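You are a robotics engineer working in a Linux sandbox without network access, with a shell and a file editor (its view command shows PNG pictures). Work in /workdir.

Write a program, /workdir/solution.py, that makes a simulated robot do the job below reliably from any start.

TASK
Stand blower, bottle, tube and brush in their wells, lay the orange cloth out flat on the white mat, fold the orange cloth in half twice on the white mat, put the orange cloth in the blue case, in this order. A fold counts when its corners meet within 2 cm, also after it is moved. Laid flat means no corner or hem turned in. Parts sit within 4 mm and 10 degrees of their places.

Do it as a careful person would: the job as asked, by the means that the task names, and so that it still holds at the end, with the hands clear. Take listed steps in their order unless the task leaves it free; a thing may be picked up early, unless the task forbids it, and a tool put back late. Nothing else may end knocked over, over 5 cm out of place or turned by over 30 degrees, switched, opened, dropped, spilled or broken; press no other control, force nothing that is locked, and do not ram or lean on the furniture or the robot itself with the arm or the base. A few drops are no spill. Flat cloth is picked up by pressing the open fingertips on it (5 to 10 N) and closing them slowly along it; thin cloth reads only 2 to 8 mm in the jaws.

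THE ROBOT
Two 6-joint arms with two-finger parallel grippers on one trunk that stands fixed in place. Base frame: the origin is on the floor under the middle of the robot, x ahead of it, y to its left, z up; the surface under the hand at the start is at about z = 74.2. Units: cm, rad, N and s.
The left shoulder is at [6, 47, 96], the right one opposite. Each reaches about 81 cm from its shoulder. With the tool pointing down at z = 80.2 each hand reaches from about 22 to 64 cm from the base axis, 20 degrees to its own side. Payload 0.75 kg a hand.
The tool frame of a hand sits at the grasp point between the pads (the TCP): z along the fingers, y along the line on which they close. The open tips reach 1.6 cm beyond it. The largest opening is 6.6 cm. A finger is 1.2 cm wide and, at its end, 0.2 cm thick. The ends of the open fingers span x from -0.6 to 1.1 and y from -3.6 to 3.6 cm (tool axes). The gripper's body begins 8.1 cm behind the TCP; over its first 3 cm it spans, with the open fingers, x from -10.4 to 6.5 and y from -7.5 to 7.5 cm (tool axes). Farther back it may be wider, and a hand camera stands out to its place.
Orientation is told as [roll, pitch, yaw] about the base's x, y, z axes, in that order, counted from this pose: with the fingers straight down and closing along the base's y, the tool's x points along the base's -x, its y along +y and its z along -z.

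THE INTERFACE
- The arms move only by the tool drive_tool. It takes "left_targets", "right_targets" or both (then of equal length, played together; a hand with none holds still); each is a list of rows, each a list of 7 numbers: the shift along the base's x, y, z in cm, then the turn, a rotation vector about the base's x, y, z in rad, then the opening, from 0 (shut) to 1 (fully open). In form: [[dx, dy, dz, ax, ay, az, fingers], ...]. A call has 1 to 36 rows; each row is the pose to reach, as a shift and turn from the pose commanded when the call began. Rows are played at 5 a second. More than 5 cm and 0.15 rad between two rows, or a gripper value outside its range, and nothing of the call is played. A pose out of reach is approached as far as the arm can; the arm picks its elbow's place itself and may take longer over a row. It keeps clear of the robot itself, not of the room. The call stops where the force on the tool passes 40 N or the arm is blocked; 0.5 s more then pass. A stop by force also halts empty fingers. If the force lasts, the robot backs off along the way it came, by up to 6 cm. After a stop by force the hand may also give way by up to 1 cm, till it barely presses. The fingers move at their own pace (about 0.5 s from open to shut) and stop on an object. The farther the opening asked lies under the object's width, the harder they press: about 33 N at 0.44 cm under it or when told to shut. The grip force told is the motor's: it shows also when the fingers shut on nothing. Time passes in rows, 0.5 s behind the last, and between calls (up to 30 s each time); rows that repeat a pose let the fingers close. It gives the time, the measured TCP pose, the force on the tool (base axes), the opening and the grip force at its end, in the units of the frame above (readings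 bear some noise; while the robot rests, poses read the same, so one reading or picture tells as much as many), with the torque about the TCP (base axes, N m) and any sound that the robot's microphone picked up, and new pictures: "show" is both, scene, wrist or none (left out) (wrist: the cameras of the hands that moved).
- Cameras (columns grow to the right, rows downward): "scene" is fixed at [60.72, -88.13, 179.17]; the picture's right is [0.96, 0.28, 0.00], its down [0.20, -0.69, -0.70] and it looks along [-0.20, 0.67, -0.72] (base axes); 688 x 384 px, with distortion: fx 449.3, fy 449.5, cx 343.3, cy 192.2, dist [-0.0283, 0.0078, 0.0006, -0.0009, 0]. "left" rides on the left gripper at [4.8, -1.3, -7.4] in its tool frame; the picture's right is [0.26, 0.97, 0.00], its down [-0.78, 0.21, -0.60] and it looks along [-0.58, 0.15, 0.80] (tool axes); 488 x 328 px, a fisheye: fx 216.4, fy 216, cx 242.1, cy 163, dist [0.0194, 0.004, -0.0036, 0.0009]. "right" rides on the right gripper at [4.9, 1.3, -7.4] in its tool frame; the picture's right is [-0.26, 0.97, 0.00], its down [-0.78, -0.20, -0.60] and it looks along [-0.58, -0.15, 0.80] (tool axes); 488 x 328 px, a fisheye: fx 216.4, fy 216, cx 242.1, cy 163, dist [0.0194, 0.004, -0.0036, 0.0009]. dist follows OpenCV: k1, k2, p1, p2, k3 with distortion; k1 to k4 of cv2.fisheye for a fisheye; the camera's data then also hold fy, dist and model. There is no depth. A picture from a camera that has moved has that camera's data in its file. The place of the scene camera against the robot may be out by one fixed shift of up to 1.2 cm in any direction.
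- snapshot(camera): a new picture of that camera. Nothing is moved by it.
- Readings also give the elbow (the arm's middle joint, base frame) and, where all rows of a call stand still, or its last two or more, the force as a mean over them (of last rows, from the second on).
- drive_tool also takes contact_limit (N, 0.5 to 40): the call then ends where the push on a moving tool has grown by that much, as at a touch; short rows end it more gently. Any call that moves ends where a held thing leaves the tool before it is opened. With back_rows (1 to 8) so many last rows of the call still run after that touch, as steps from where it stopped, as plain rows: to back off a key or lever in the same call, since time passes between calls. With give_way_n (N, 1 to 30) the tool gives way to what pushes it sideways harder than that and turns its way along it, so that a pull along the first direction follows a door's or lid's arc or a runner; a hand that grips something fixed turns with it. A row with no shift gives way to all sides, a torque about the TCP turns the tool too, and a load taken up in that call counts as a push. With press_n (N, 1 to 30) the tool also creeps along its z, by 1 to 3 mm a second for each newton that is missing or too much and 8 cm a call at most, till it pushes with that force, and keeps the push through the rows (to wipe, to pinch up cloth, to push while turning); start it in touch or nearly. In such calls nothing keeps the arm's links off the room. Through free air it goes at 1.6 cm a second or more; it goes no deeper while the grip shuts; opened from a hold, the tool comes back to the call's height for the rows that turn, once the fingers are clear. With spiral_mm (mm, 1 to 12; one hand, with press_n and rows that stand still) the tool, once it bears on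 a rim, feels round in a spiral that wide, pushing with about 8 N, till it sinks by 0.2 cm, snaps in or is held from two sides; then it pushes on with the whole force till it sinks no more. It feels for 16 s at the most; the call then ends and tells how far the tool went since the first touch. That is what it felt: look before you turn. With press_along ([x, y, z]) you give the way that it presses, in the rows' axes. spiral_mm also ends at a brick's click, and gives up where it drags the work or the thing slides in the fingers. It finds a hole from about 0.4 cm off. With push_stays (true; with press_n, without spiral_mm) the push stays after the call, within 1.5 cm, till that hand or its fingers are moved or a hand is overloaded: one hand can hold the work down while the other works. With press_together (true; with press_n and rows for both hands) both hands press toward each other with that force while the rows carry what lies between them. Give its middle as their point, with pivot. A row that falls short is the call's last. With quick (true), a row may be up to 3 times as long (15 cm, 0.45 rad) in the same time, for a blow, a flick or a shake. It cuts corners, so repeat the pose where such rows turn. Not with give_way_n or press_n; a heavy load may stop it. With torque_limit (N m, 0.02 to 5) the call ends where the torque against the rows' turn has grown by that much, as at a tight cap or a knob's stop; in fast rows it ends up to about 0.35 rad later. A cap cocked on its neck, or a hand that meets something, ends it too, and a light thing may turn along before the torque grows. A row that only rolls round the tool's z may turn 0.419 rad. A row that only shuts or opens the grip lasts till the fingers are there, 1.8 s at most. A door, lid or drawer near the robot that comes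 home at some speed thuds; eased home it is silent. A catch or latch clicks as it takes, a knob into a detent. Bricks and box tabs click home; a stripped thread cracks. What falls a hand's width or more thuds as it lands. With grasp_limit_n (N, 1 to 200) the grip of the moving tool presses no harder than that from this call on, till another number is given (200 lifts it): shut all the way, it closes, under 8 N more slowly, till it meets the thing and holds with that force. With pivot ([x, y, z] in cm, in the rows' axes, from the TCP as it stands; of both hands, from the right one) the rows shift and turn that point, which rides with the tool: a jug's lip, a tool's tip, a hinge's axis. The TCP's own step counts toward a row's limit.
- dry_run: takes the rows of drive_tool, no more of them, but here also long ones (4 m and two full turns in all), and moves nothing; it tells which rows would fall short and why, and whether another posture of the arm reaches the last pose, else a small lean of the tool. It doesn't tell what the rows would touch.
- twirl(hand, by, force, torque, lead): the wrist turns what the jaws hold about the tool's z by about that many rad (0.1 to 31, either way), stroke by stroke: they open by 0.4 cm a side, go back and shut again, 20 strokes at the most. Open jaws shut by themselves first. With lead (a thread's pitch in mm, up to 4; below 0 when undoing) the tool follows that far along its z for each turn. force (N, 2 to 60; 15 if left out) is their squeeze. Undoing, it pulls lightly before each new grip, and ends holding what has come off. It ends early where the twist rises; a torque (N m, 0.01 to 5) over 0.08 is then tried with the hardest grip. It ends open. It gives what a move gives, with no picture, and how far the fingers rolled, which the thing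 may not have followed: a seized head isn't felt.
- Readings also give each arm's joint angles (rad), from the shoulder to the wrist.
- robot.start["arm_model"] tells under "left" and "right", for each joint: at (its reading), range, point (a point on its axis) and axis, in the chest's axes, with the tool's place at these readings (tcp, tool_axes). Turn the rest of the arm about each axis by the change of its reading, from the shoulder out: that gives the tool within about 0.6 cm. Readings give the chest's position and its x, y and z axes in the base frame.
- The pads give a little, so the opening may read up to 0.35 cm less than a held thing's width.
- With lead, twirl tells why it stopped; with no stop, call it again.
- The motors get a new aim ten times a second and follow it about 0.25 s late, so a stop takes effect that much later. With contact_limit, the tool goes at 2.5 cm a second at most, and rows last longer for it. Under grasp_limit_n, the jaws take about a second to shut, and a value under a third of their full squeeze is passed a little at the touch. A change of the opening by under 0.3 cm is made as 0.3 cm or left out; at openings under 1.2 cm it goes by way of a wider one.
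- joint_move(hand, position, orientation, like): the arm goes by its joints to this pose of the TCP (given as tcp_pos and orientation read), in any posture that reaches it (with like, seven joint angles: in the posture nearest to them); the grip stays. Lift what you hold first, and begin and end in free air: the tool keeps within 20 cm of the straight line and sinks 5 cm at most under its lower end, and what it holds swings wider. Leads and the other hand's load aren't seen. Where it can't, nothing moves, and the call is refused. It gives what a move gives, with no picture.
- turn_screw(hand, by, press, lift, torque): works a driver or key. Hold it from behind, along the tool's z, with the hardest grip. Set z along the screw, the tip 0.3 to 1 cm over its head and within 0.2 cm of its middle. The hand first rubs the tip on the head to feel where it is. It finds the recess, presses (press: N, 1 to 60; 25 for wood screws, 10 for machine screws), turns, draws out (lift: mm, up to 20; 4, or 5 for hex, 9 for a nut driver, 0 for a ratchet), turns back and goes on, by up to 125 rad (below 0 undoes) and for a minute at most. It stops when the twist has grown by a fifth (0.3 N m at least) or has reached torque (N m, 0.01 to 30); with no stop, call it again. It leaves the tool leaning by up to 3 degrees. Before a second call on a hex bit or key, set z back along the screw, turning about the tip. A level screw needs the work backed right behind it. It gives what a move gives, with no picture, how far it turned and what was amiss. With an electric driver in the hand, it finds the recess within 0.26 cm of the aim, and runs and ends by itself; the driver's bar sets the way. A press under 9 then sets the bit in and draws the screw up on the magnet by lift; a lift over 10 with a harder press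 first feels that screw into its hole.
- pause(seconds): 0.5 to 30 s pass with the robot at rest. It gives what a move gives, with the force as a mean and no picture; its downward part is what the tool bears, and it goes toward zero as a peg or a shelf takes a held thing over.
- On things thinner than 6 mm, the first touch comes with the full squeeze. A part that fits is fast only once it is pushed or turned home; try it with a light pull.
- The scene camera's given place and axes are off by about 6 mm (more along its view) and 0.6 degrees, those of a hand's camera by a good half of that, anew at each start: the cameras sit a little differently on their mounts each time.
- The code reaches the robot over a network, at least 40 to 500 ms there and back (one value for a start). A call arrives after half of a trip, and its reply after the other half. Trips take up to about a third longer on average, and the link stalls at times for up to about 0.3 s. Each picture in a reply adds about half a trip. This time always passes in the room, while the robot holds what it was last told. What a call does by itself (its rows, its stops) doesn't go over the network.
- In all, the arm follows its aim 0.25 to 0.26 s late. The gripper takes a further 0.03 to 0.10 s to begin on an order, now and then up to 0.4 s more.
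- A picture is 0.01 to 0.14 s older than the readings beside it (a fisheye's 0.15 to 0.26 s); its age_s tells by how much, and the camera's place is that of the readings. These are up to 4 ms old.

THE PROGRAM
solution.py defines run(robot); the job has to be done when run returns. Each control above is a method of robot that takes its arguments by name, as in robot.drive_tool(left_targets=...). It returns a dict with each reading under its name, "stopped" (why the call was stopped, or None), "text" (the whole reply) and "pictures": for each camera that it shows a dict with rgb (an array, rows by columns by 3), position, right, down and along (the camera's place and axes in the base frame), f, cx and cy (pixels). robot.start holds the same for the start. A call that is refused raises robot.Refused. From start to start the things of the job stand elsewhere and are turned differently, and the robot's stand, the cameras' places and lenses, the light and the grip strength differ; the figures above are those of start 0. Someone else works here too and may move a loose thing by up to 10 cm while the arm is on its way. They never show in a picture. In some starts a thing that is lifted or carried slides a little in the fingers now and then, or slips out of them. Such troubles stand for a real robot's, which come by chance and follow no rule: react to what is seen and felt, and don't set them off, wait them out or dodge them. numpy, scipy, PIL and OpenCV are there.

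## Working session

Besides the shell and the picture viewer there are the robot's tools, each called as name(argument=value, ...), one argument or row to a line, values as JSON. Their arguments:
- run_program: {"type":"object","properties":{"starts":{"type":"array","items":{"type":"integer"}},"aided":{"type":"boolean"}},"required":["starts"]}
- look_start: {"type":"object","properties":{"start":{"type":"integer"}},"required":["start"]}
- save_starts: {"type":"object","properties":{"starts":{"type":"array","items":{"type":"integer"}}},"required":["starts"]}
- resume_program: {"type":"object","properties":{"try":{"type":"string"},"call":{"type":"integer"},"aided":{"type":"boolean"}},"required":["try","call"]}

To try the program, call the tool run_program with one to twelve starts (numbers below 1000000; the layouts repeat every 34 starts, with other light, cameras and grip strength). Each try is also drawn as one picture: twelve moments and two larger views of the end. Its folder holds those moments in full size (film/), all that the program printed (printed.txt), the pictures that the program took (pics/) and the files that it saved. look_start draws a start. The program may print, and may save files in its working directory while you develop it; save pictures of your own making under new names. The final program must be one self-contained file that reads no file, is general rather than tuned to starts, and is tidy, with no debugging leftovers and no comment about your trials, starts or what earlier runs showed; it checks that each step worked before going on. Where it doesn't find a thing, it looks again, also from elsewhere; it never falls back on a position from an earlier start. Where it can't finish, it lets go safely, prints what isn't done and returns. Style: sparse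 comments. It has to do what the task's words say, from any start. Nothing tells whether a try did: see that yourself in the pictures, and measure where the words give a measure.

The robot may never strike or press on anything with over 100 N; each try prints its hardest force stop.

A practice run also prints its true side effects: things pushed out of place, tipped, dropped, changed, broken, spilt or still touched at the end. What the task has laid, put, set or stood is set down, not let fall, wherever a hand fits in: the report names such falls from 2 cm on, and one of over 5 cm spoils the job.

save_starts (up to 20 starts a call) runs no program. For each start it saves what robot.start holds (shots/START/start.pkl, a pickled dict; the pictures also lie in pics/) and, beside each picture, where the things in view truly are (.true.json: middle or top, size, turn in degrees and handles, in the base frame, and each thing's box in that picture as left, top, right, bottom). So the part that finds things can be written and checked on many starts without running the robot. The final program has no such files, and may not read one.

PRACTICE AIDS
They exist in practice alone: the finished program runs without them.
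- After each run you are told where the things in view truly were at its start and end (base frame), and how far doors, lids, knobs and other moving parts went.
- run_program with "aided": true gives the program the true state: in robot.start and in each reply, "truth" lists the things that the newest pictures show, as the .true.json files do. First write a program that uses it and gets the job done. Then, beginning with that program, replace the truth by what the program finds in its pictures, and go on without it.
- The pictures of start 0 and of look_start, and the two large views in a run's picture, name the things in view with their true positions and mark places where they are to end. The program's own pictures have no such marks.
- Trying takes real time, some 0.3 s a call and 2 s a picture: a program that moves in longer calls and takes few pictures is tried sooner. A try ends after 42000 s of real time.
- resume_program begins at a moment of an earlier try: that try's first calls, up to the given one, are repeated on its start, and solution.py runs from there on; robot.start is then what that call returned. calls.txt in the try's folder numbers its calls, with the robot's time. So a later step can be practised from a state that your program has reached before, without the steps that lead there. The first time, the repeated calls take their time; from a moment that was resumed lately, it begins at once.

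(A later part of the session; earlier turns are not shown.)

View /workdir/runs/009_start13/sheet.png

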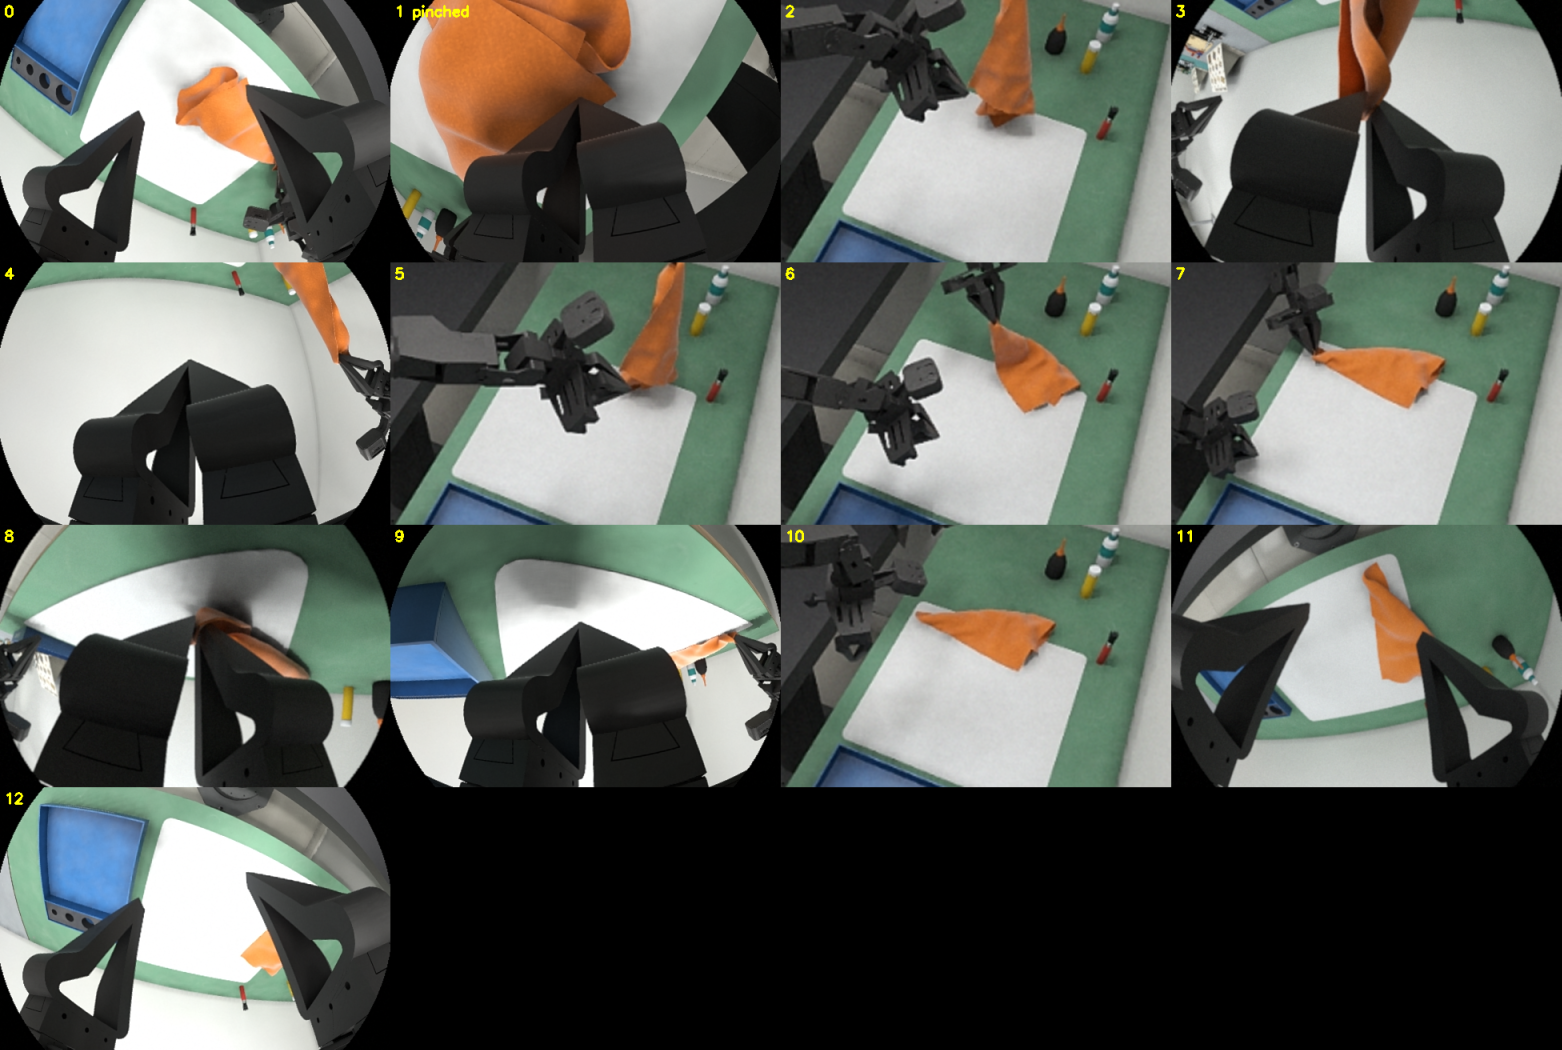

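```bash
cd /workdir && python3 - <<'E'
import re
s=open('dev.py').read()
i=s.index('def pinch(')
s=s[:i]+'''def pinch(c,goals,width=4.0,force=4,z=MAT_Z,hover=6,rows=6):
    def at(a,h):
        p,R=goals[a]; return at_height(p,z+h)-R@TIP,R
    c.move({a:[at(a,hover)] for a in goals},{a:width/6.6 for a in goals})
    c.move({a:[at(a,0.8)] for a in goals},step=1.5); c.settle({a:at(a,0.8) for a in goals},.2,1)
    for a in goals:
        for k in range(4):
            z0=a.tip[2]
            r=c.call('drive_tool',**{a.name+'_targets':[[0]*6+[a.grip]]*5},press_n=force,press_along=[0,0,-1])
            log('  pressed',a.tip,r[a.name+'_contact_force'],r['stopped'],r['t'])
            if z0-a.tip[2]<0.08 and k or a.tip[2]<z+.35: break
        r=c.call('drive_tool',**{a.name+'_targets':[[0]*6+[float(g)] for g in np.r_[np.linspace(a.grip,0,rows+1)[1:],0]]},press_n=force,press_along=[0,0,-1])
        a.grip=0; a.play[1:3]=1
        log('  closed',a.tip,r[a.name+'_contact_force'],r['stopped'],a.opening,r['t'],ct(c))
'''
open('dev.py','w').write(s)
E
cat runs/009_start13/log.txt | cut -c1-220; ./build.sh e3.py
python3 - <<'E'
import json,glob
from collections import Counter
C=Counter()
for s in range(34):
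    t=json.load(open(f'/workdir/shots/{s}/pics/000_scene.true.json'))
    m=[x for x in t['things'] if 'mat' in x['name']]
    C[tuple(m[0]['top'][:2]) if m else None]+=1
print(sorted(C.items(),key=str))
E
```

```text
0  139.3 1 own [[42.2, 26.5, 77.9], [33.3, 3.5, 74.8], [40.8, 0.8, 74.3], [36.2, 0.5, 76.4]] open 0.34 top 77.9 0.15 6.59
2.167622230780597 [-0.83 -0.56 -0.  ]
  pressed [34.58  4.55 75.3 ] [1.1, 1.9, -1.3] None 147.1
  closed [34.7   4.79 75.16] [1.9, 2.3, 1.3] None 0.0 149.3
1 pinched 149.3 23 own [[42.2, 26.5, 77.9], [33.0, 3.6, 74.9], [40.8, 0.8, 74.3], [36.1, 0.6, 76.0]] open 0.35 top 77.9 0.15 0.0
4  156.3 41 own [[46.2, 15.5, 109.8], [42.3, 11.7, 85.8], [49.7, 13.2, 74.3], [47.1, 10.3, 81.9]] open 0.08 top 110.2 0.15 0.0
5  158.2 44 own [[54.2, 16.7, 108.2], [51.8, 9.9, 85.0], [53.8, 14.1, 74.3], [57.0, 10.6, 81.2]] open 0.11 top 109.2 0.15 0.0
[-3.7, 1.9, -1.7] [-4.1, -2.6, -0.1]
6  161.7 53 own [[44.4, 17.0, 91.1], [57.0, 9.6, 74.6], [54.7, 14.1, 74.3], [62.3, 14.1, 74.3]] open 0.22 top 91.4 0.15 0.0
9  164.4 63 own [[30.2, 16.0, 76.7], [55.6, 10.0, 74.6], [54.9, 13.3, 74.3], [57.9, 15.7, 75.6]] open 0.32 top 77.3 0.15 0.0
12  170.9 71 own [[29.7, 17.0, 74.3], [55.5, 10.0, 74.7], [54.9, 13.3, 74.3], [57.9, 15.7, 75.5]] open 0.33 top 77.2 6.57 6.59
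[((38.5, 1.0), 4), ((38.5, 11.0), 1), ((38.5, 6.0), 1), ((43.5, 1.0), 5), ((43.5, 6.0), 8), ((48.5, 1.0), 14), ((53.5, 1.0), 1)]
```

resume_program(
  try="runs/008_start13",
  call=81,
  aided=true,
)

```text
start 13: the program ran to its end; ended at 176 s after 28 calls; force stops 1, the hardest at 41 N; side effects: none; picture: runs/010_start13/film.png
truly, at the start (base frame, cm): black air blower middle [54.8, 41.6, 79.4], turned -17.0 degrees; white spray bottle middle [64.8, 50.7, 79.1], turned -159.0 degrees; yellow swab tube middle [63.3, 37.9, 78.2], turned -23.0 degrees; red keyboard brush middle [70.7, 20.0, 78.6], turned -93.0 degrees; orange cloth middle [35.5, 33.6, 76.4], its own corners [[31.5, 32.4, 74.1], [39.5, 26.9, 74.1], [30.8, 36.2, 74.3], [38.2, 47.8, 74.1]], 23% lying open; white mat top [48.5, 1.0, 74.2], turned -90.0 degrees; blue case top [42.0, -32.5, 74.4], turned -90.0 degrees; blue case middle [45.2, -32.5, 75.5], turned -90.0 degrees
truly, at the end (base frame, cm): black air blower middle [54.8, 41.6, 79.4], turned -17.0 degrees; white spray bottle middle [64.8, 50.7, 79.1], turned -159.0 degrees; yellow swab tube middle [63.3, 37.9, 78.2], turned -23.0 degrees; red keyboard brush middle [70.7, 20.0, 78.6], turned -93.0 degrees; orange cloth middle [44.5, 1.2, 74.6], its own corners [[34.9, 17.0, 77.8], [37.1, -9.1, 76.2], [56.7, -14.8, 74.8], [59.4, 13.1, 74.3]], 80% lying open; white mat top [48.5, 1.0, 74.2], turned -90.0 degrees; blue case top [42.0, -32.5, 74.4], turned -90.0 degrees; blue case middle [45.2, -32.5, 75.5], turned -90.0 degrees
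```

```bash
cd /workdir && ./show.sh | cut -c1-230
```

```text
runs/010_start13
0  139.3 1 own [[42.2, 26.5, 77.9], [33.3, 3.5, 74.8], [40.8, 0.8, 74.3], [36.2, 0.5, 76.4]] open 0.34 top 77.9 0.15 6.59
2.167622230780597 [-0.83 -0.56 -0.  ]
  pressed [34.66  4.65 75.12] [2.4, 5.4, -0.9] None 147.1
  pressed [34.84  4.97 74.87] [1.0, 1.0, 1.6] None 148.7
  pressed [34.87  5.01 74.29] [-3.9, -5.1, 7.7] None 150.2
  closed [35.03  5.31 74.31] [0.3, -1.6, 7.9] None 0.24 152.8 own [[42.3, 26.3, 78.0], [34.7, 4.6, 74.3], [40.7, 0.7, 74.3], [36.0, 1.3, 76.9]] open 0.33 top 78.0
1 pinched 152.8 27 own [[42.3, 26.3, 78.0], [34.7, 4.6, 74.3], [40.7, 0.7, 74.3], [36.0, 1.3, 76.9]] open 0.33 top 78.0 0.15 0.24
4  159.9 46 own [[45.4, 14.7, 110.1], [48.0, -9.9, 109.3], [48.0, -13.4, 83.1], [48.3, 13.6, 81.8]] open 0.09 top 111.4 0.17 0.2
5  161.8 51 own [[53.1, 14.8, 108.7], [55.3, -10.4, 107.6], [56.7, -12.9, 81.0], [55.8, 13.6, 80.4]] open 0.09 top 109.7 0.17 0.22
[-4.0, -13.1, 0.0] [-4.4, 13.3, -0.6]
6  165.5 58 own [[44.0, 15.2, 92.8], [45.7, -11.2, 91.1], [58.7, -14.2, 74.8], [59.3, 12.8, 74.3]] open 0.44 top 92.9 0.21 0.2
9  167.7 64 own [[34.8, 14.7, 82.9], [35.6, -11.0, 80.8], [57.9, -14.5, 74.8], [59.3, 13.1, 74.3]] open 0.75 top 82.9 0.17 0.2
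12  175.8 73 own [[34.9, 17.0, 77.8], [37.1, -9.1, 76.2], [56.7, -14.8, 74.8], [59.4, 13.1, 74.3]] open 0.8 top 77.8 6.57 6.59
109 176.0 s snapshot
```

View /workdir/v/a.png

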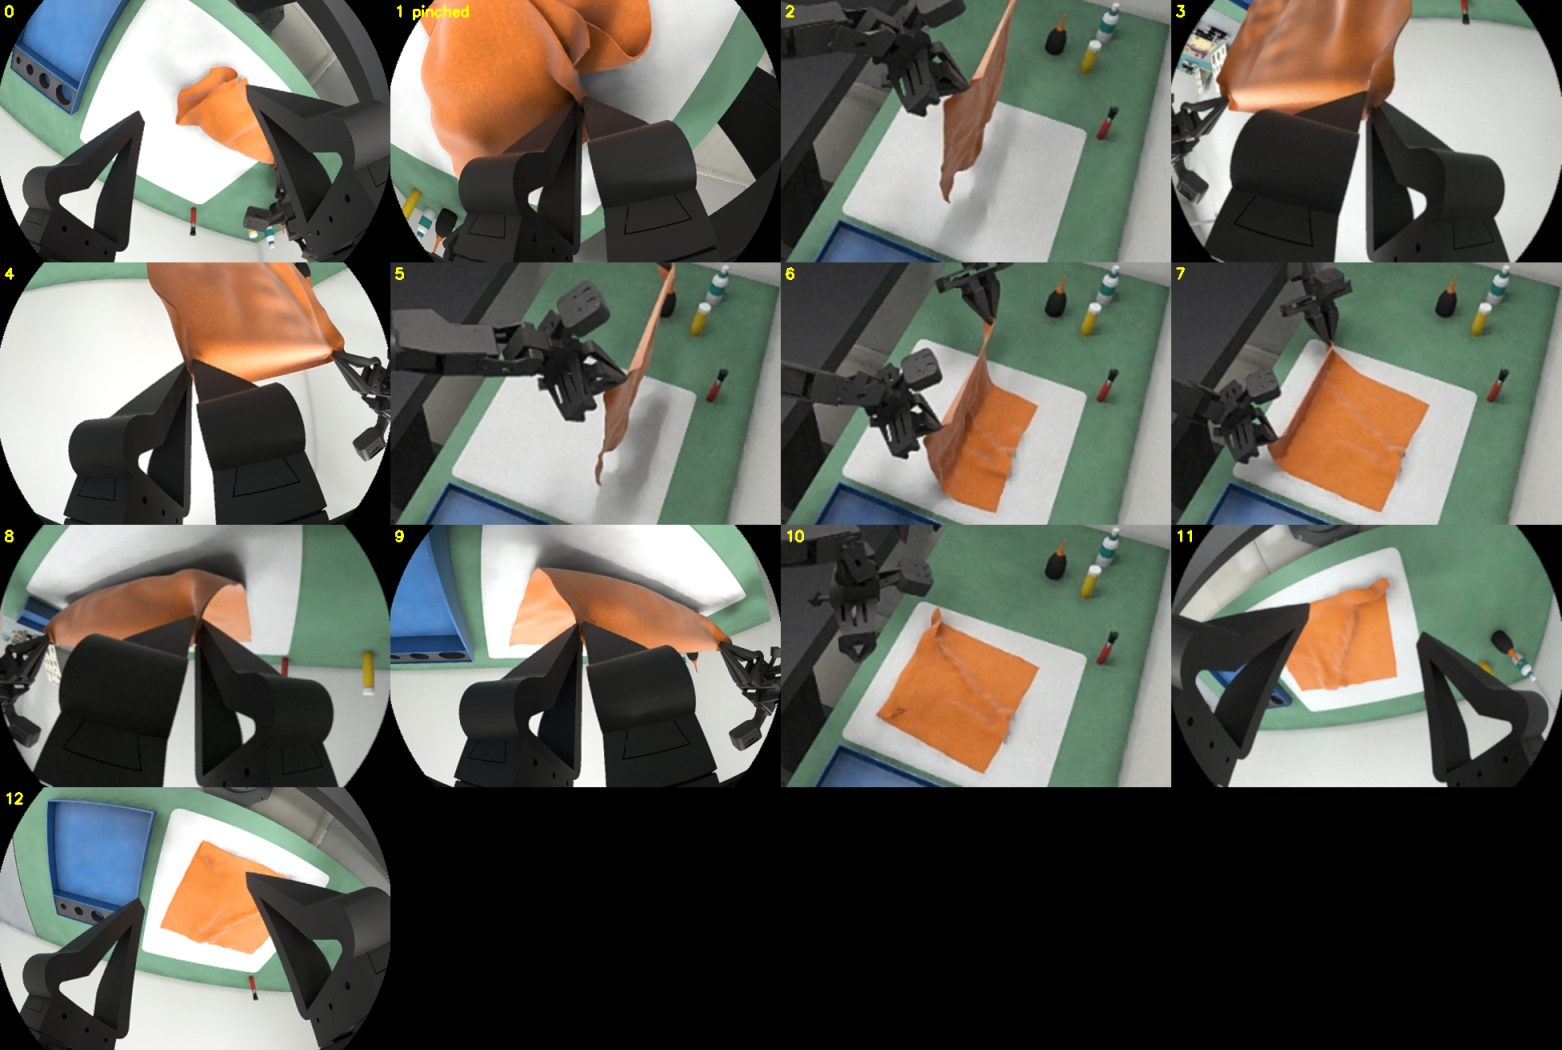

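```bash
cd /workdir && ls runs/010_start13/pics/*.png | tail -8 && python3 -c "
from lib import *
import glob
f=sorted(glob.glob('runs/010_start13/pics/*.png'))
a=[cv2.imread(x)[:,:,::-1] for x in f[-2:]]
s=cv2.imread(f[-3])[:,:,::-1]
sheet([a[0][30:230,150:400],a[1][60:260,170:420],s[130:290,300:500].repeat(1,0)],'v/a.png',3,2.2)
"; cat runs/010_start13/calls.txt | tail -28 | cut -c1-120
```

```text
runs/010_start13/pics/124_scene.png
runs/010_start13/pics/126_scene.png
runs/010_start13/pics/128_scene.png
runs/010_start13/pics/129_left.png
runs/010_start13/pics/130_right.png
runs/010_start13/pics/134_scene.png
runs/010_start13/pics/135_left.png
runs/010_start13/pics/136_right.png
82 139.4 s snapshot
83 143.2 s drive_tool
84 144.6 s drive_tool
85 145.6 s drive_tool
86 147.1 s drive_tool
87 148.7 s drive_tool
88 150.2 s drive_tool
89 152.8 s drive_tool
90 152.9 s snapshot
91 154.5 s drive_tool
92 159.9 s drive_tool
93 159.9 s snapshot
94 160.0 s snapshot
95 160.1 s snapshot
96 161.8 s drive_tool
97 161.8 s snapshot
98 165.5 s drive_tool
99 165.6 s snapshot
100 167.7 s drive_tool
101 167.8 s snapshot
102 167.9 s snapshot
103 167.9 s snapshot
104 171.3 s drive_tool
105 174.6 s drive_tool
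106 175.8 s drive_tool
107 175.8 s snapshot
108 175.9 s snapshot
109 176.0 s snapshot
```

View /workdir/v/a.png

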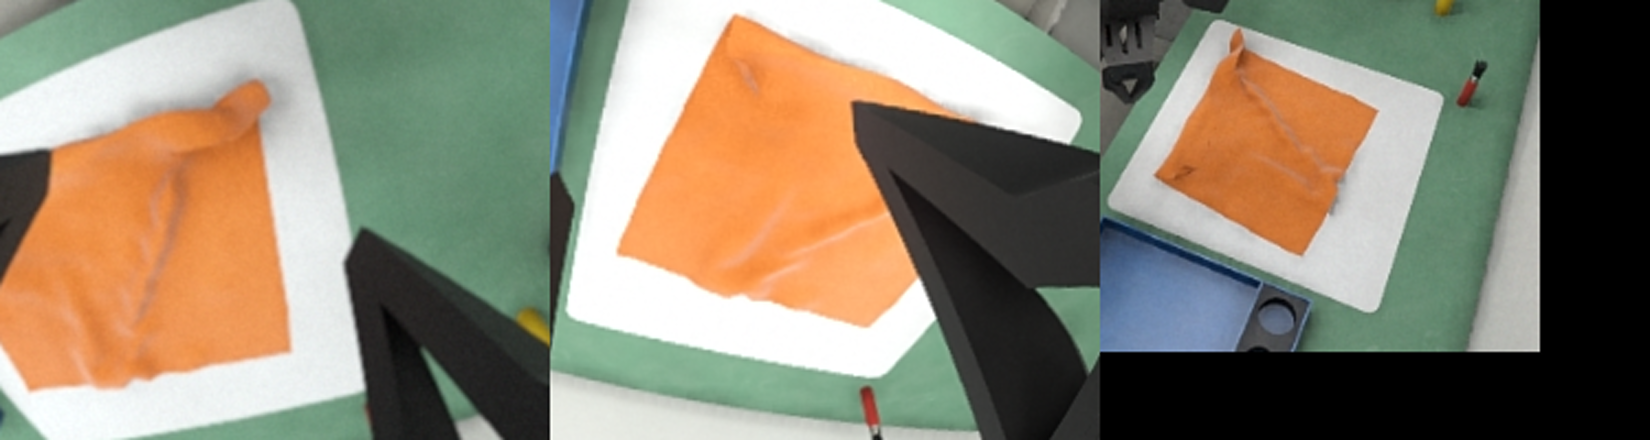

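```bash
cd /workdir && cat >> dev.py <<'E'
def held(c,x,z,half,tilt,yaw,roll,y=0):
    out={}
    for a in c.arms:
        A=attitude(-a.side*yaw,tilt,-a.side*roll); out[a]=(c.mat.point(x,y+a.side*half,z)-A@TIP,A)
    return out
def run2(c,*ws,**k): return c.move({a:[w[a] for w in ws] for a in c.arms},**k)
def forces(c): return c.reading['left_contact_force'],c.reading['right_contact_force']
def lay(e,near=-16):
    c=e.c; L,R=c.arms
    c.move({a:[(a.pose[0]+6*UP,a.pose[1])] for a in c.arms})
    h=min(10.5,norm(L.tip-R.tip)/2)
    run2(c,held(c,-2,22,h,.6,.9,.4),held(c,0,33,10.5,.9,.95,.7))
    r=run2(c,held(c,0,33,16,.9,.95,.7),contact_limit=5,step=.3)
    d=norm(L.tip-R.tip); log('stretch',r,d,forces(c)); h=d/2-.5
    run2(c,held(c,6,33,h,1.0,.9,.7)); e.snap(None); log(forces(c))
    r=run2(c,held(c,near+31,30,h,1.1,.8,.7),held(c,near+28,25.5,h,1.1,.8,.7),held(c,near+14,13,h,.8,.85,.9),held(c,near+3,3,h,.65,.8,1.2),held(c,near,1.2,h,.65,.8,1.2),step=2)
    log(r,forces(c),L.tip,R.tip); e.snap(None,L,R)
    c.fingers({L:.35,R:.35},3); e.snap(L,R)
    run2(c,held(c,near-3,2.5,h+3,.65,.8,1.2),held(c,near-3,12,h+4,.4,.8,.8),held(c,near+3,24,h+2,-.1,.9,0),grips={L:1,R:1} and None); c.fingers({L:1,R:1},1); e.snap(None,L,R)
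def reach_pinch(c,a,p,yaw):
    for t in np.arange(0,.9,.1):
        A=attitude(yaw,t)
        if a.inverse(at_height(p,MAT_Z-.5)-A@TIP+1.5*heading(yaw),A) is not None: log('tilt',t); return p,A
E
cat > e4.py <<'E'
def run(robot):
    e=Exp(robot,'/workdir/cal13'); c=e.c; L,R=c.arms; M=c.mat
    lay(e)
    o=e.own(); far=o[np.argsort(o[:,0])[2:]]; far=far[np.argsort(-far[:,1])]
    g={a:reach_pinch(c,a,k-1.2*heading(a.side*np.pi/4),-a.side*np.pi/4) for a,k in zip(c.arms,far)}
    pinch(c,g,4.5); e.snap(L,R,tag='pinched')
    lay(e)
E
./build.sh e4.py
```

```text
(no output)
```

resume_program(
  try="runs/010_start13",
  call=90,
  aided=true,
)

```text
start 13: the program crashed; ended at 161 s after 5 calls; force stops 0; side effects: ck cloth is still touched; picture: runs/011_start13/film.png
truly, at the start (base frame, cm): black air blower middle [54.8, 41.6, 79.4], turned -17.0 degrees; white spray bottle middle [64.8, 50.7, 79.1], turned -159.0 degrees; yellow swab tube middle [63.3, 37.9, 78.2], turned -23.0 degrees; red keyboard brush middle [70.7, 20.0, 78.6], turned -93.0 degrees; orange cloth middle [35.5, 33.6, 76.4], its own corners [[31.5, 32.4, 74.1], [39.5, 26.9, 74.1], [30.8, 36.2, 74.3], [38.2, 47.8, 74.1]], 23% lying open; white mat top [48.5, 1.0, 74.2], turned -90.0 degrees; blue case top [42.0, -32.5, 74.4], turned -90.0 degrees; blue case middle [45.2, -32.5, 75.5], turned -90.0 degrees
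truly, at the end (base frame, cm): black air blower middle [54.8, 41.6, 79.4], turned -17.0 degrees; white spray bottle middle [64.8, 50.7, 79.1], turned -159.0 degrees; yellow swab tube middle [63.3, 37.9, 78.2], turned -23.0 degrees; red keyboard brush middle [70.7, 20.0, 78.6], turned -93.0 degrees; orange cloth middle [54.7, 0.4, 93.7], its own corners [[53.4, 13.1, 107.3], [54.7, -8.2, 106.2], [57.4, -13.5, 80.9], [52.9, 13.3, 79.1]], 15% lying open; white mat top [48.5, 1.0, 74.2], turned -90.0 degrees; blue case top [42.0, -32.5, 74.4], turned -90.0 degrees; blue case middle [45.2, -32.5, 75.5], turned -90.0 degrees
Traceback (most recent call last):
  File "solution.py", line 706, in run
    lay(e)
    ~~~^^^
  File "solution.py", line 696, in lay
    r=run2(c,held(c,near+31,30,h,1.1,.8,.7),held(c,near+28,25.5,h,1.1,.8,.7),held(c,near+14,13,h,.8,.85,.9),held(c,near+3,3,h,.65,.8,1.2),held(c,near,1.2,h,.65,.8,1.2),step=2)
  File "solution.py", line 686, in run2
    def run2(c,*ws,**k): return c.move({a:[w[a] for w in ws] for a in c.arms},**k)
                                ~~~~~~^^^^^^^^^^^^^^^^^^^^^^^^^^^^^^^^^^^^^^^^^^^^
  File "solution.py", line 485, in move
    return self.follow(paths, grips, rest, **options)
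           ~~~~~~~~~~~^^^^^^^^^^^^^^^^^^^^^^^^^^^^^^^
  File "solution.py", line 465, in follow
    plans = {arm: arm.rows([path[i] for i in part], openings[arm][part], gain) for arm, path in paths.items()}
                  ~~~~~~~~^^^^^^^^^^^^^^^^^^^^^^^^^^^^^^^^^^^^^^^^^^^^^^^^^^^^
  File "solution.py", line 417, in rows
    raise OutOfReach(f"the {self.name} hand cannot reach {np.round(p)}")
<run_path>.OutOfReach: the left hand cannot reach [40. 12. 83.]
```

```bash
cd /workdir && ./show.sh | cut -c1-230
```

```text
runs/011_start13
stretch stopped in row 2 (right hand): the force on the tool changed by as much as was asked; the commanded pose now lies on the row's line, as far along as the tool got 21.186883754483972 ([-3.1, 1.9, -1.9], [-2.5, -2.6, -1.4])
0  161.4 19 own [[53.3, 13.1, 107.3], [54.7, -8.2, 106.2], [58.0, -13.5, 81.0], [53.5, 13.3, 79.0]] open 0.15 top 108.5 0.15 0.2
([-3.8, 2.5, -1.5], [-4.1, -2.5, -0.9])
95 161.4 s snapshot
```

View /workdir/v/a.png

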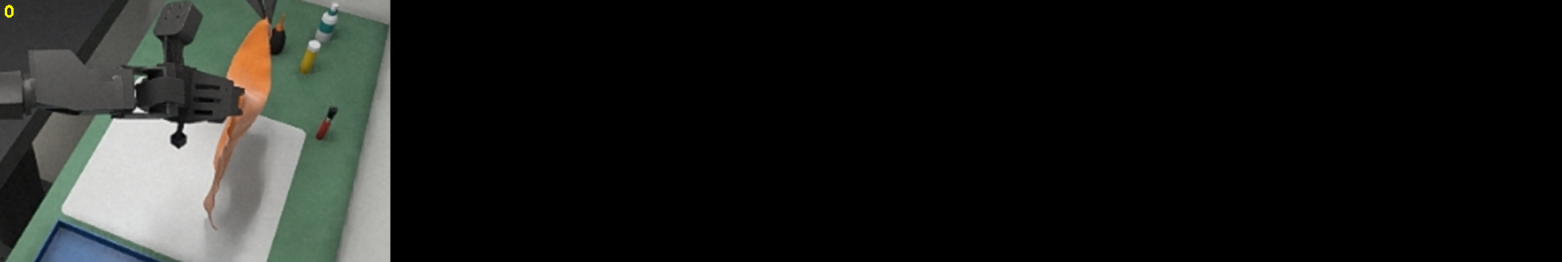

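```bash
cd /workdir && cat > t.py <<'E'
from lib import *
c=restore(Cell,None,'cal13'); L,R=c.arms
print(L.limits.T); print(L.points, L.p0)
near=-16;h=12
for w in [(0,33,h,.9,.95,.7),(near+31,30,h,1.1,.8,.7),(near+28,25.5,h,1.1,.8,.7),(near+14,13,h,.8,.85,.9),(near+3,3,h,.65,.8,1.2),(near,1.2,h,.65,.8,1.2)]:
    g=held(c,*w); print(w,[a.inverse(*g[a]) for a in c.arms])
E
python3 t.py
```

```text
[[-3.05 -1.82  0.03 -3.05 -1.83 -3.05]
 [ 3.05  1.22  3.11  3.05  2.2   3.05]]
[[  6.    47.    91.2 ]
 [  6.    47.    96.  ]
 [ 13.61  43.44 125.41]
 [ 31.73  34.97 125.93]
 [ 40.78  30.73 126.19]
 [ 40.65  30.79 115.72]] [ 40.53  30.85 106.22]
(0, 33, 12, 0.9, 0.95, 0.7) [array([ 0.55,  0.1 ,  1.62,  0.55,  0.64, -1.38]), array([ 0.61,  0.14,  1.56,  0.45,  0.63, -1.31])]
(15, 30, 12, 1.1, 0.8, 0.7) [array([ 0.43,  0.48,  1.28,  0.86,  0.46, -1.65]), array([ 0.48,  0.52,  1.21,  0.71,  0.45, -1.53])]
(12, 25.5, 12, 1.1, 0.8, 0.7) [array([ 0.46,  0.44,  1.51,  1.24,  0.34, -2.05]), array([ 0.51,  0.47,  1.46,  1.06,  0.3 , -1.9 ])]
(-2, 13, 12, 0.8, 0.85, 0.9) [array([ 0.64,  0.34,  1.96,  1.29,  0.18, -2.3 ]), array([ 0.69,  0.36,  1.91,  0.98,  0.14, -2.01])]
(-13, 3, 12, 0.65, 0.8, 1.2) [array([ 0.88,  0.43,  2.21,  0.32, -0.15, -1.41]), array([ 0.93,  0.45,  2.16,  0.55, -0.13, -1.67])]
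(-16, 1.2, 12, 0.65, 0.8, 1.2) [array([ 0.96,  0.46,  2.27,  0.38, -0.25, -1.41]), array([ 1.01,  0.48,  2.22,  0.51, -0.22, -1.57])]
```

```bash
cd /workdir && python3 - <<'E'
s=open('src/a_core.py').read()
s=s.replace('''    def camera(self, p, R, errors=None):''','''    def hand(self, tip, closing, least_tilt=0.0):
        """A pose with the fingertips at tip and tool y along the bearing closing, leaning out no more than the reach needs."""
        offset = tip - self.shoulder - self.errors[6:9]
        tilts = np.linspace(least_tilt, 1.3, 200)
        wrist = np.hypot(norm(offset[:2]) - HAND_LENGTH * np.sin(tilts), offset[2] + HAND_LENGTH * np.cos(tilts))
        tilt, yaw = tilts[np.argmin(np.maximum(wrist, EASY_REACH))], bearing(offset)
        turn = closing - np.pi / 2 - yaw
        R = attitude(yaw, tilt, np.arctan2(np.sin(turn), np.cos(turn) * np.cos(tilt)))
        return tip - R @ TIP, R

    def camera(self, p, R, errors=None):''')
s=s.replace('''FULL_OPEN = 6.6
''','''FULL_OPEN = 6.6
HAND_LENGTH, EASY_REACH = 21.6, 57.5
''')
s=s.replace('''    def go(self, arm, *poses''','''    def trace(self, routes, grips=None, step=2.0, rest=1, **options):
        """Moves the fingertips through lists of (point, bearing of closing), all in step."""
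        nodes = {}
        for arm, route in routes.items():
            closing = route[0][1] + wrap(bearing(arm.pose[1][:, 1]) - route[0][1])
            nodes[arm] = np.array([[*arm.tip, closing]] + [[*point, angle] for point, angle in route])
        misfit = {arm: rotvec(arm.pose[1] @ arm.hand(n[0, :3], n[0, 3])[1].T) for arm, n in nodes.items()}
        rows = np.max([np.maximum(norm(np.diff(n[:, :3], axis=0)) / step, np.abs(np.diff(n[:, 3])) / 0.09)
                       for n in nodes.values()], axis=0)
        rows[0] = max(rows[0], max(norm(m) for m in misfit.values()) / 0.08, 1)
        marks = np.r_[0, np.cumsum(rows)]
        times = np.linspace(0, marks[-1], int(marks[-1]) + 2)[1:]
        paths = {arm: [] for arm in routes}
        for arm, n in nodes.items():
            for time in times:
                node = np.array([np.interp(time, marks, column) for column in n.T])
                R = rot(misfit[arm] * max(0, 1 - time / marks[1])) @ arm.hand(node[:3], node[3])[1]
                paths[arm].append((node[:3] - R @ TIP, R))
        return self.follow(paths, grips, rest, **options)

    def go(self, arm, *poses''')
open('src/a_core.py','w').write(s)
s=open('dev.py').read()
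i=s.index('def held(')
s=s[:i]+'''def held(c,x,z,half,turn,y=0):
    # turn: +45deg = far corner bisector, 0 = along x, -45deg = near corner bisector
    return {a:(c.mat.point(x,y+a.side*half,z),(0 if a.side>0 else np.pi)+a.side*turn) for a in c.arms}
def run2(c,*ws,**k): return c.trace({a:[w[a] for w in ws] for a in c.arms},**k)
def forces(c): return c.reading['left_contact_force'],c.reading['right_contact_force']
def lay(e,near=-15.5):
    c=e.c; L,R=c.arms
    c.move({a:[(a.pose[0]+6*UP,a.pose[1])] for a in c.arms})
    h=min(10,norm(L.tip-R.tip)/2)
    run2(c,held(c,-2,22,h,.2),held(c,0,33,9.5,0))
    run2(c,held(c,0,33,10.7,0),step=.4)
    r=run2(c,held(c,0,33,16,0),contact_limit=5,step=.4)
    d=norm(L.tip-R.tip); log('stretch',r,d,forces(c)); h=d/2-.5
    run2(c,held(c,6,33,h,0)); e.snap(None); log(forces(c))
    r=run2(c,held(c,near+30,30,h,0),held(c,near+27,25.5,h,0),held(c,near+14,13,h,-.2),held(c,near+3,3,h,-.7),held(c,near,.8,h,-.78),step=2)
    log(r,forces(c),L.tip,R.tip); e.snap(None,L,R)
    c.fingers({L:.3,R:.3},3); e.snap(L,R)
    run2(c,held(c,near-3,.8,h+3,-.78),held(c,near-3,8,h+3,-.78),step=1)
    c.move({a:[(c.mat.point(-10,a.side*14,24),attitude(-a.side*.9,-.1))] for a in c.arms},{L:1,R:1}); e.snap(None,L,R)
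def reach_pinch(c,a,p,yaw):
    for t in np.arange(0,.9,.1):
        A=attitude(yaw,t)
        if a.inverse(at_height(p,MAT_Z-.5)-A@TIP+1.5*heading(yaw),A) is not None: log('tilt',t); return p,A
'''
open('dev.py','w').write(s)
E
./build.sh e4.py; cat > t.py <<'E'
from lib import *
c=restore(Cell,None,'cal13'); L,R=c.arms
near=-15.5;h=12
for w in [(0,33,h,0),(near+30,30,h,0),(near+14,13,h,-.2),(near,.8,h,-.78)]:
    g=held(c,*w); print(w,[a.inverse(*a.hand(*g[a])) for a in c.arms], [bearing(a.hand(*g[a])[1][:,1]) for a in c.arms])
E
python3 t.py
```

```text
(0, 33, 12, 0) [array([ 0.67,  0.49,  0.81,  0.01,  1.56, -0.89]), array([ 0.71,  0.48,  0.83, -0.03,  1.46, -0.89])] [np.float64(1.0473778688122631e-16), np.float64(3.141592653589793)]
(14.5, 30, 12, 0) [array([ 0.54,  0.63,  0.81,  0.01,  0.99, -1.12]), array([ 0.58,  0.64,  0.83, -0.03,  0.89, -1.14])] [np.float64(2.9278868034489212e-18), np.float64(3.141592653589793)]
(-1.5, 13, 12, -0.2) [array([ 0.69,  0.71,  1.06,  0.01,  1.38, -1.05]), array([ 0.73,  0.78,  0.94, -0.03,  1.43, -1.04])] [np.float64(-0.19999999999999987), np.float64(-2.941592653589793)]
(-15.5, 0.8, 12, -0.78) [array([ 0.9 ,  0.6 ,  1.73,  0.01,  0.82, -1.43]), array([ 0.94,  0.64,  1.66, -0.03,  0.85, -1.41])] [np.float64(-0.7800000000000004), np.float64(-2.361592653589793)]
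```

resume_program(
  try="runs/010_start13",
  call=90,
  aided=true,
)

```text
start 13: the program ran to its end; ended at 227 s after 45 calls; force stops 0; side effects: none; picture: runs/012_start13/film.png
truly, at the start (base frame, cm): black air blower middle [54.8, 41.6, 79.4], turned -17.0 degrees; white spray bottle middle [64.8, 50.7, 79.1], turned -159.0 degrees; yellow swab tube middle [63.3, 37.9, 78.2], turned -23.0 degrees; red keyboard brush middle [70.7, 20.0, 78.6], turned -93.0 degrees; orange cloth middle [35.5, 33.6, 76.4], its own corners [[31.5, 32.4, 74.1], [39.5, 26.9, 74.1], [30.8, 36.2, 74.3], [38.2, 47.8, 74.1]], 23% lying open; white mat top [48.5, 1.0, 74.2], turned -90.0 degrees; blue case top [42.0, -32.5, 74.4], turned -90.0 degrees; blue case middle [45.2, -32.5, 75.5], turned -90.0 degrees
truly, at the end (base frame, cm): black air blower middle [54.8, 41.6, 79.4], turned -17.0 degrees; white spray bottle middle [64.8, 50.7, 79.1], turned -159.0 degrees; yellow swab tube middle [63.3, 37.9, 78.2], turned -23.0 degrees; red keyboard brush middle [70.7, 20.0, 78.6], turned -93.0 degrees; orange cloth middle [46.9, 11.3, 75.4], its own corners [[56.7, 10.9, 74.7], [45.0, 6.1, 74.5], [53.3, 4.9, 75.2], [32.5, 12.8, 74.8]], 40% lying open; white mat top [48.5, 1.0, 74.2], turned -90.0 degrees; blue case top [42.0, -32.5, 74.4], turned -90.0 degrees; blue case middle [45.2, -32.5, 75.5], turned -90.0 degrees
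```

```bash
cd /workdir && ./show.sh | cut -c1-230
```

```text
runs/012_start13
stretch stopped in row 3 (left hand): the force on the tool changed by as much as was asked; the commanded pose now lies on the row's line, as far along as the tool got 22.045059166148537 ([-1.2, 0.5, -1.5], [0.0, 2.0, -0.5])
0  163.5 25 own [[53.3, 13.3, 109.0], [54.4, -9.1, 105.7], [56.5, -13.4, 81.2], [52.6, 14.6, 79.8]] open 0.11 top 109.0 0.15 0.2
([-5.7, 3.4, -2.6], [-3.8, -3.6, -1.6])
None ([4.1, -4.8, -1.9], [2.0, 3.5, -2.5]) [32.86 11.97 75.04] [32.93 -9.6  74.79]
3  169.7 44 own [[33.7, 12.8, 77.8], [32.4, -10.4, 74.3], [60.0, -13.7, 74.7], [59.4, 15.8, 74.3]] open 0.93 top 77.8 0.15 0.21
5  172.3 51 own [[33.1, 13.8, 77.7], [32.1, -11.0, 74.3], [60.0, -13.7, 74.7], [59.4, 15.8, 74.3]] open 0.93 top 77.7 2.02 2.02
8  180.1 57 own [[30.6, 15.3, 75.5], [32.1, -12.3, 74.3], [60.0, -13.7, 74.7], [59.4, 15.8, 74.3]] open 0.97 top 75.5 6.59 6.59
tilt 0.30000000000000004
tilt 0.4
  pressed [58.83 14.66 74.64] [-5.5, 3.6, 5.2] None 187.1
  pressed [58.87 14.63 74.62] [-7.8, 4.2, 6.9] None 188.6
  closed [59.09 14.61 74.68] [-7.7, 3.9, 6.2] None 0.22 196.4 own [[32.7, 17.2, 74.5], [32.2, -11.5, 74.6], [61.1, -12.2, 74.8], [59.2, 14.4, 74.3]] open 0.96 top 75.9
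  pressed [ 59.48 -12.78  74.42] [-4.8, -2.8, 5.8] None 198.0
  closed [ 59.68 -12.57  74.58] [-4.7, -2.4, 5.0] None 0.0 200.1 own [[33.0, 16.1, 74.5], [33.5, -12.7, 74.6], [62.7, -12.6, 74.7], [59.2, 14.4, 74.3]] open 0.97 top 75.9
10 pinched 200.1 84 own [[33.0, 16.1, 74.5], [33.5, -12.7, 74.6], [62.7, -12.6, 74.7], [59.2, 14.4, 74.3]] open 0.97 top 75.9 0.22 0.0
stretch stopped in row 3 (right hand): the force on the tool changed by as much as was asked; the commanded pose now lies on the row's line, as far along as the tool got 22.680951076361023 ([0.4, -0.9, 1.3], [-3.4, -2.9, -2.0])
11  210.6 103 own [[60.7, 14.1, 81.1], [43.9, 6.7, 74.7], [49.5, 7.5, 82.0], [54.3, 11.4, 106.5]] open 0.21 top 107.6 0.22 0.0
([-2.0, 1.5, -0.1], [2.5, 1.0, 2.8])
None ([2.6, -3.1, -2.3], [3.0, 4.3, -2.4]) [32.85 12.03 75.13] [ 32.76 -10.11  74.82]
14  216.8 117 own [[58.0, 11.4, 74.3], [46.0, 5.9, 74.6], [53.8, 5.0, 76.7], [32.7, 11.8, 74.6]] open 0.38 top 77.6 0.21 0.0
16  219.3 123 own [[58.2, 11.4, 74.3], [46.0, 5.9, 74.6], [53.9, 5.0, 76.7], [33.7, 11.5, 74.7]] open 0.38 top 77.6 2.02 2.0
19  226.9 132 own [[56.7, 10.9, 74.7], [45.0, 6.1, 74.5], [53.3, 4.9, 75.2], [32.5, 12.8, 74.8]] open 0.4 top 77.6 6.59 6.59
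135 227.2 s snapshot
```

View /workdir/v/a.png

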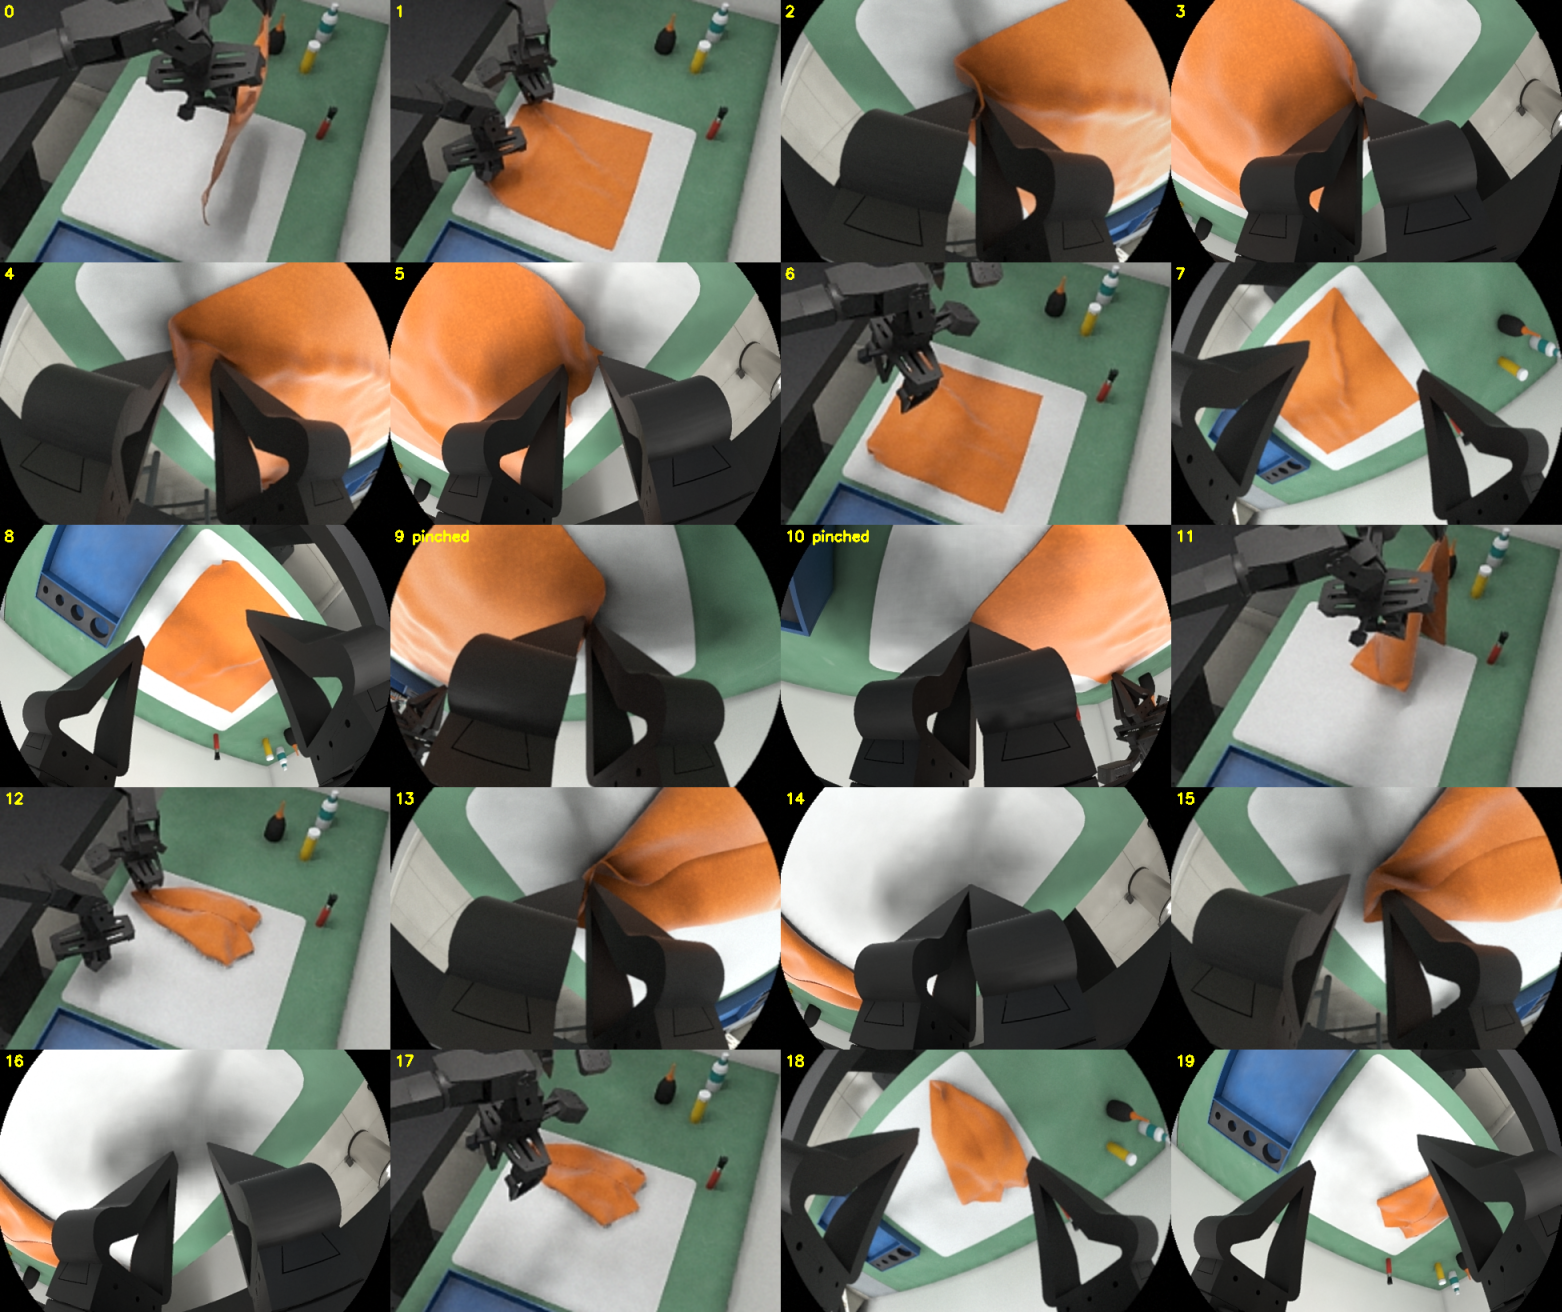

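```bash
cd /workdir && grep -n " 180\.\| 179\." runs/012_start13/calls.txt; cat >> dev.py <<'E'
def pinch2(c,goals,force=4,z=MAT_Z,rows=7,keep=1.0):
    # goals: arm -> (outer finger point, outward bearing, closing bearing, width)
    def at(a,h):
        p,out,cl,w=goals[a]; return at_height(p-w/2*heading(out),z+h),cl
    def pose(a,h):
        p,cl=at(a,h); yaw=cl-np.pi/2
        for t in np.arange(0,.9,.05):
            A=attitude(yaw,t); wr=at(a,0)[0]-A@TIP-20*A[:,2]
            if norm(wr-a.shoulder)<EASY_REACH: break
        return p-A@TIP,A
    c.move({a:[pose(a,6)] for a in goals},{a:goals[a][3]/6.6 for a in goals})
    c.move({a:[pose(a,0.8)] for a in goals},step=1.5); c.settle({a:pose(a,0.8) for a in goals},.15,2)
    log(' aim',[a.tip-at(a,.8)[0] for a in goals])
    for k in range(4):
        z0={a:a.tip[2] for a in goals}
        r=c.call('drive_tool',**{a.name+'_targets':[[0]*6+[a.grip]]*5 for a in goals},press_n=force,press_along=[0,0,-1])
        log('  pressed',[a.tip-at(a,0)[0] for a in goals],forces(c),r['stopped'],r['t'])
        if all(z0[a]-a.tip[2]<0.08 and k or a.tip[2]<z+.35 for a in goals): break
    r=c.call('drive_tool',**{a.name+'_targets':[[*map(float,-keep*s*goals[a][3]/2*heading(goals[a][1])),0,0,0,float(a.grip*(1-s))] for s in np.r_[np.linspace(0,1,rows+1)[1:],1]] for a in goals},press_n=force,press_along=[0,0,-1])
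    for a in goals: a.grip=0; a.play[1:3]=1
    log('  closed',[a.tip for a in goals],forces(c),r['stopped'],[a.opening for a in goals],r['t'],ct(c))
def overview(e,tag=''):
    c=e.c
    c.move({a:[(c.mat.point(-10,a.side*15,24),attitude(-a.side*.9,-.1))] for a in c.arms},{a:1 for a in c.arms}); e.snap(None,*c.arms,tag=tag)
E
cat > e5.py <<'E'
def run(robot):
    e=Exp(robot,'/workdir/cal13'); c=e.c; L,R=c.arms; M=c.mat
    o=e.own(); far=o[np.argsort(o[:,0])[2:]]; far=far[np.argsort(-far[:,1])]
    W={L:3.0,R:2.2}; q=np.pi/4
    g={a:(k-1.2*heading(a.side*q),a.side*q,(0 if a.side>0 else np.pi)+a.side*q,W[a]) for a,k in zip(c.arms,far)}
    pinch2(c,g); e.snap(L,R,tag='pinched')
    route={}
    for a,k in zip(c.arms,far):
        s=a.tip; end=at_height(k+[-29.7,0,0]-(1.2+W[a])*heading(a.side*3*q),MAT_Z+1.0)
        route[a]=[(s+(end-s)*(1-np.cos(t))/2+UP*9*np.sin(t),(0 if a.side>0 else np.pi)+a.side*q*np.cos(t)) for t in np.linspace(0,np.pi,13)[1:]]
    c.trace({a:route[a][:6] for a in c.arms},step=1.5); e.snap(L,R,tag='top')
    c.trace({a:route[a][6:] for a in c.arms},step=1.5); log(L.tip,R.tip,forces(c)); e.snap(L,R,tag='down')
    c.fingers({L:.5,R:.5},3); e.snap(L,R,tag='open')
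    c.move({a:[(a.pose[0]+4*UP,a.pose[1])] for a in c.arms},step=1); e.snap(L,R,tag='up')
    overview(e)
E
./build.sh e5.py
```

```text
105:105 180.1 s drive_tool
106:106 180.2 s snapshot
107:107 180.3 s snapshot
108:108 180.3 s snapshot
```

resume_program(
  try="runs/012_start13",
  call=108,
  aided=true,
)

```text
start 13: the program ran to its end; ended at 211 s after 24 calls; force stops 0; side effects: none; picture: runs/013_start13/film.png
truly, at the start (base frame, cm): black air blower middle [54.8, 41.6, 79.4], turned -17.0 degrees; white spray bottle middle [64.8, 50.7, 79.1], turned -159.0 degrees; yellow swab tube middle [63.3, 37.9, 78.2], turned -23.0 degrees; red keyboard brush middle [70.7, 20.0, 78.6], turned -93.0 degrees; orange cloth middle [35.5, 33.6, 76.4], its own corners [[31.5, 32.4, 74.1], [39.5, 26.9, 74.1], [30.8, 36.2, 74.3], [38.2, 47.8, 74.1]], 23% lying open; white mat top [48.5, 1.0, 74.2], turned -90.0 degrees; blue case top [42.0, -32.5, 74.4], turned -90.0 degrees; blue case middle [45.2, -32.5, 75.5], turned -90.0 degrees
truly, at the end (base frame, cm): black air blower middle [54.8, 41.6, 79.4], turned -17.0 degrees; white spray bottle middle [64.8, 50.7, 79.1], turned -159.0 degrees; yellow swab tube middle [63.3, 37.9, 78.2], turned -23.0 degrees; red keyboard brush middle [70.7, 20.0, 78.6], turned -93.0 degrees; orange cloth middle [39.9, 2.5, 74.7], its own corners [[30.5, 15.8, 74.4], [32.4, -12.4, 74.5], [53.7, -0.9, 74.6], [34.5, 12.7, 74.8]], 57% lying open; white mat top [48.5, 1.0, 74.2], turned -90.0 degrees; blue case top [42.0, -32.5, 74.4], turned -90.0 degrees; blue case middle [45.2, -32.5, 75.5], turned -90.0 degrees
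```

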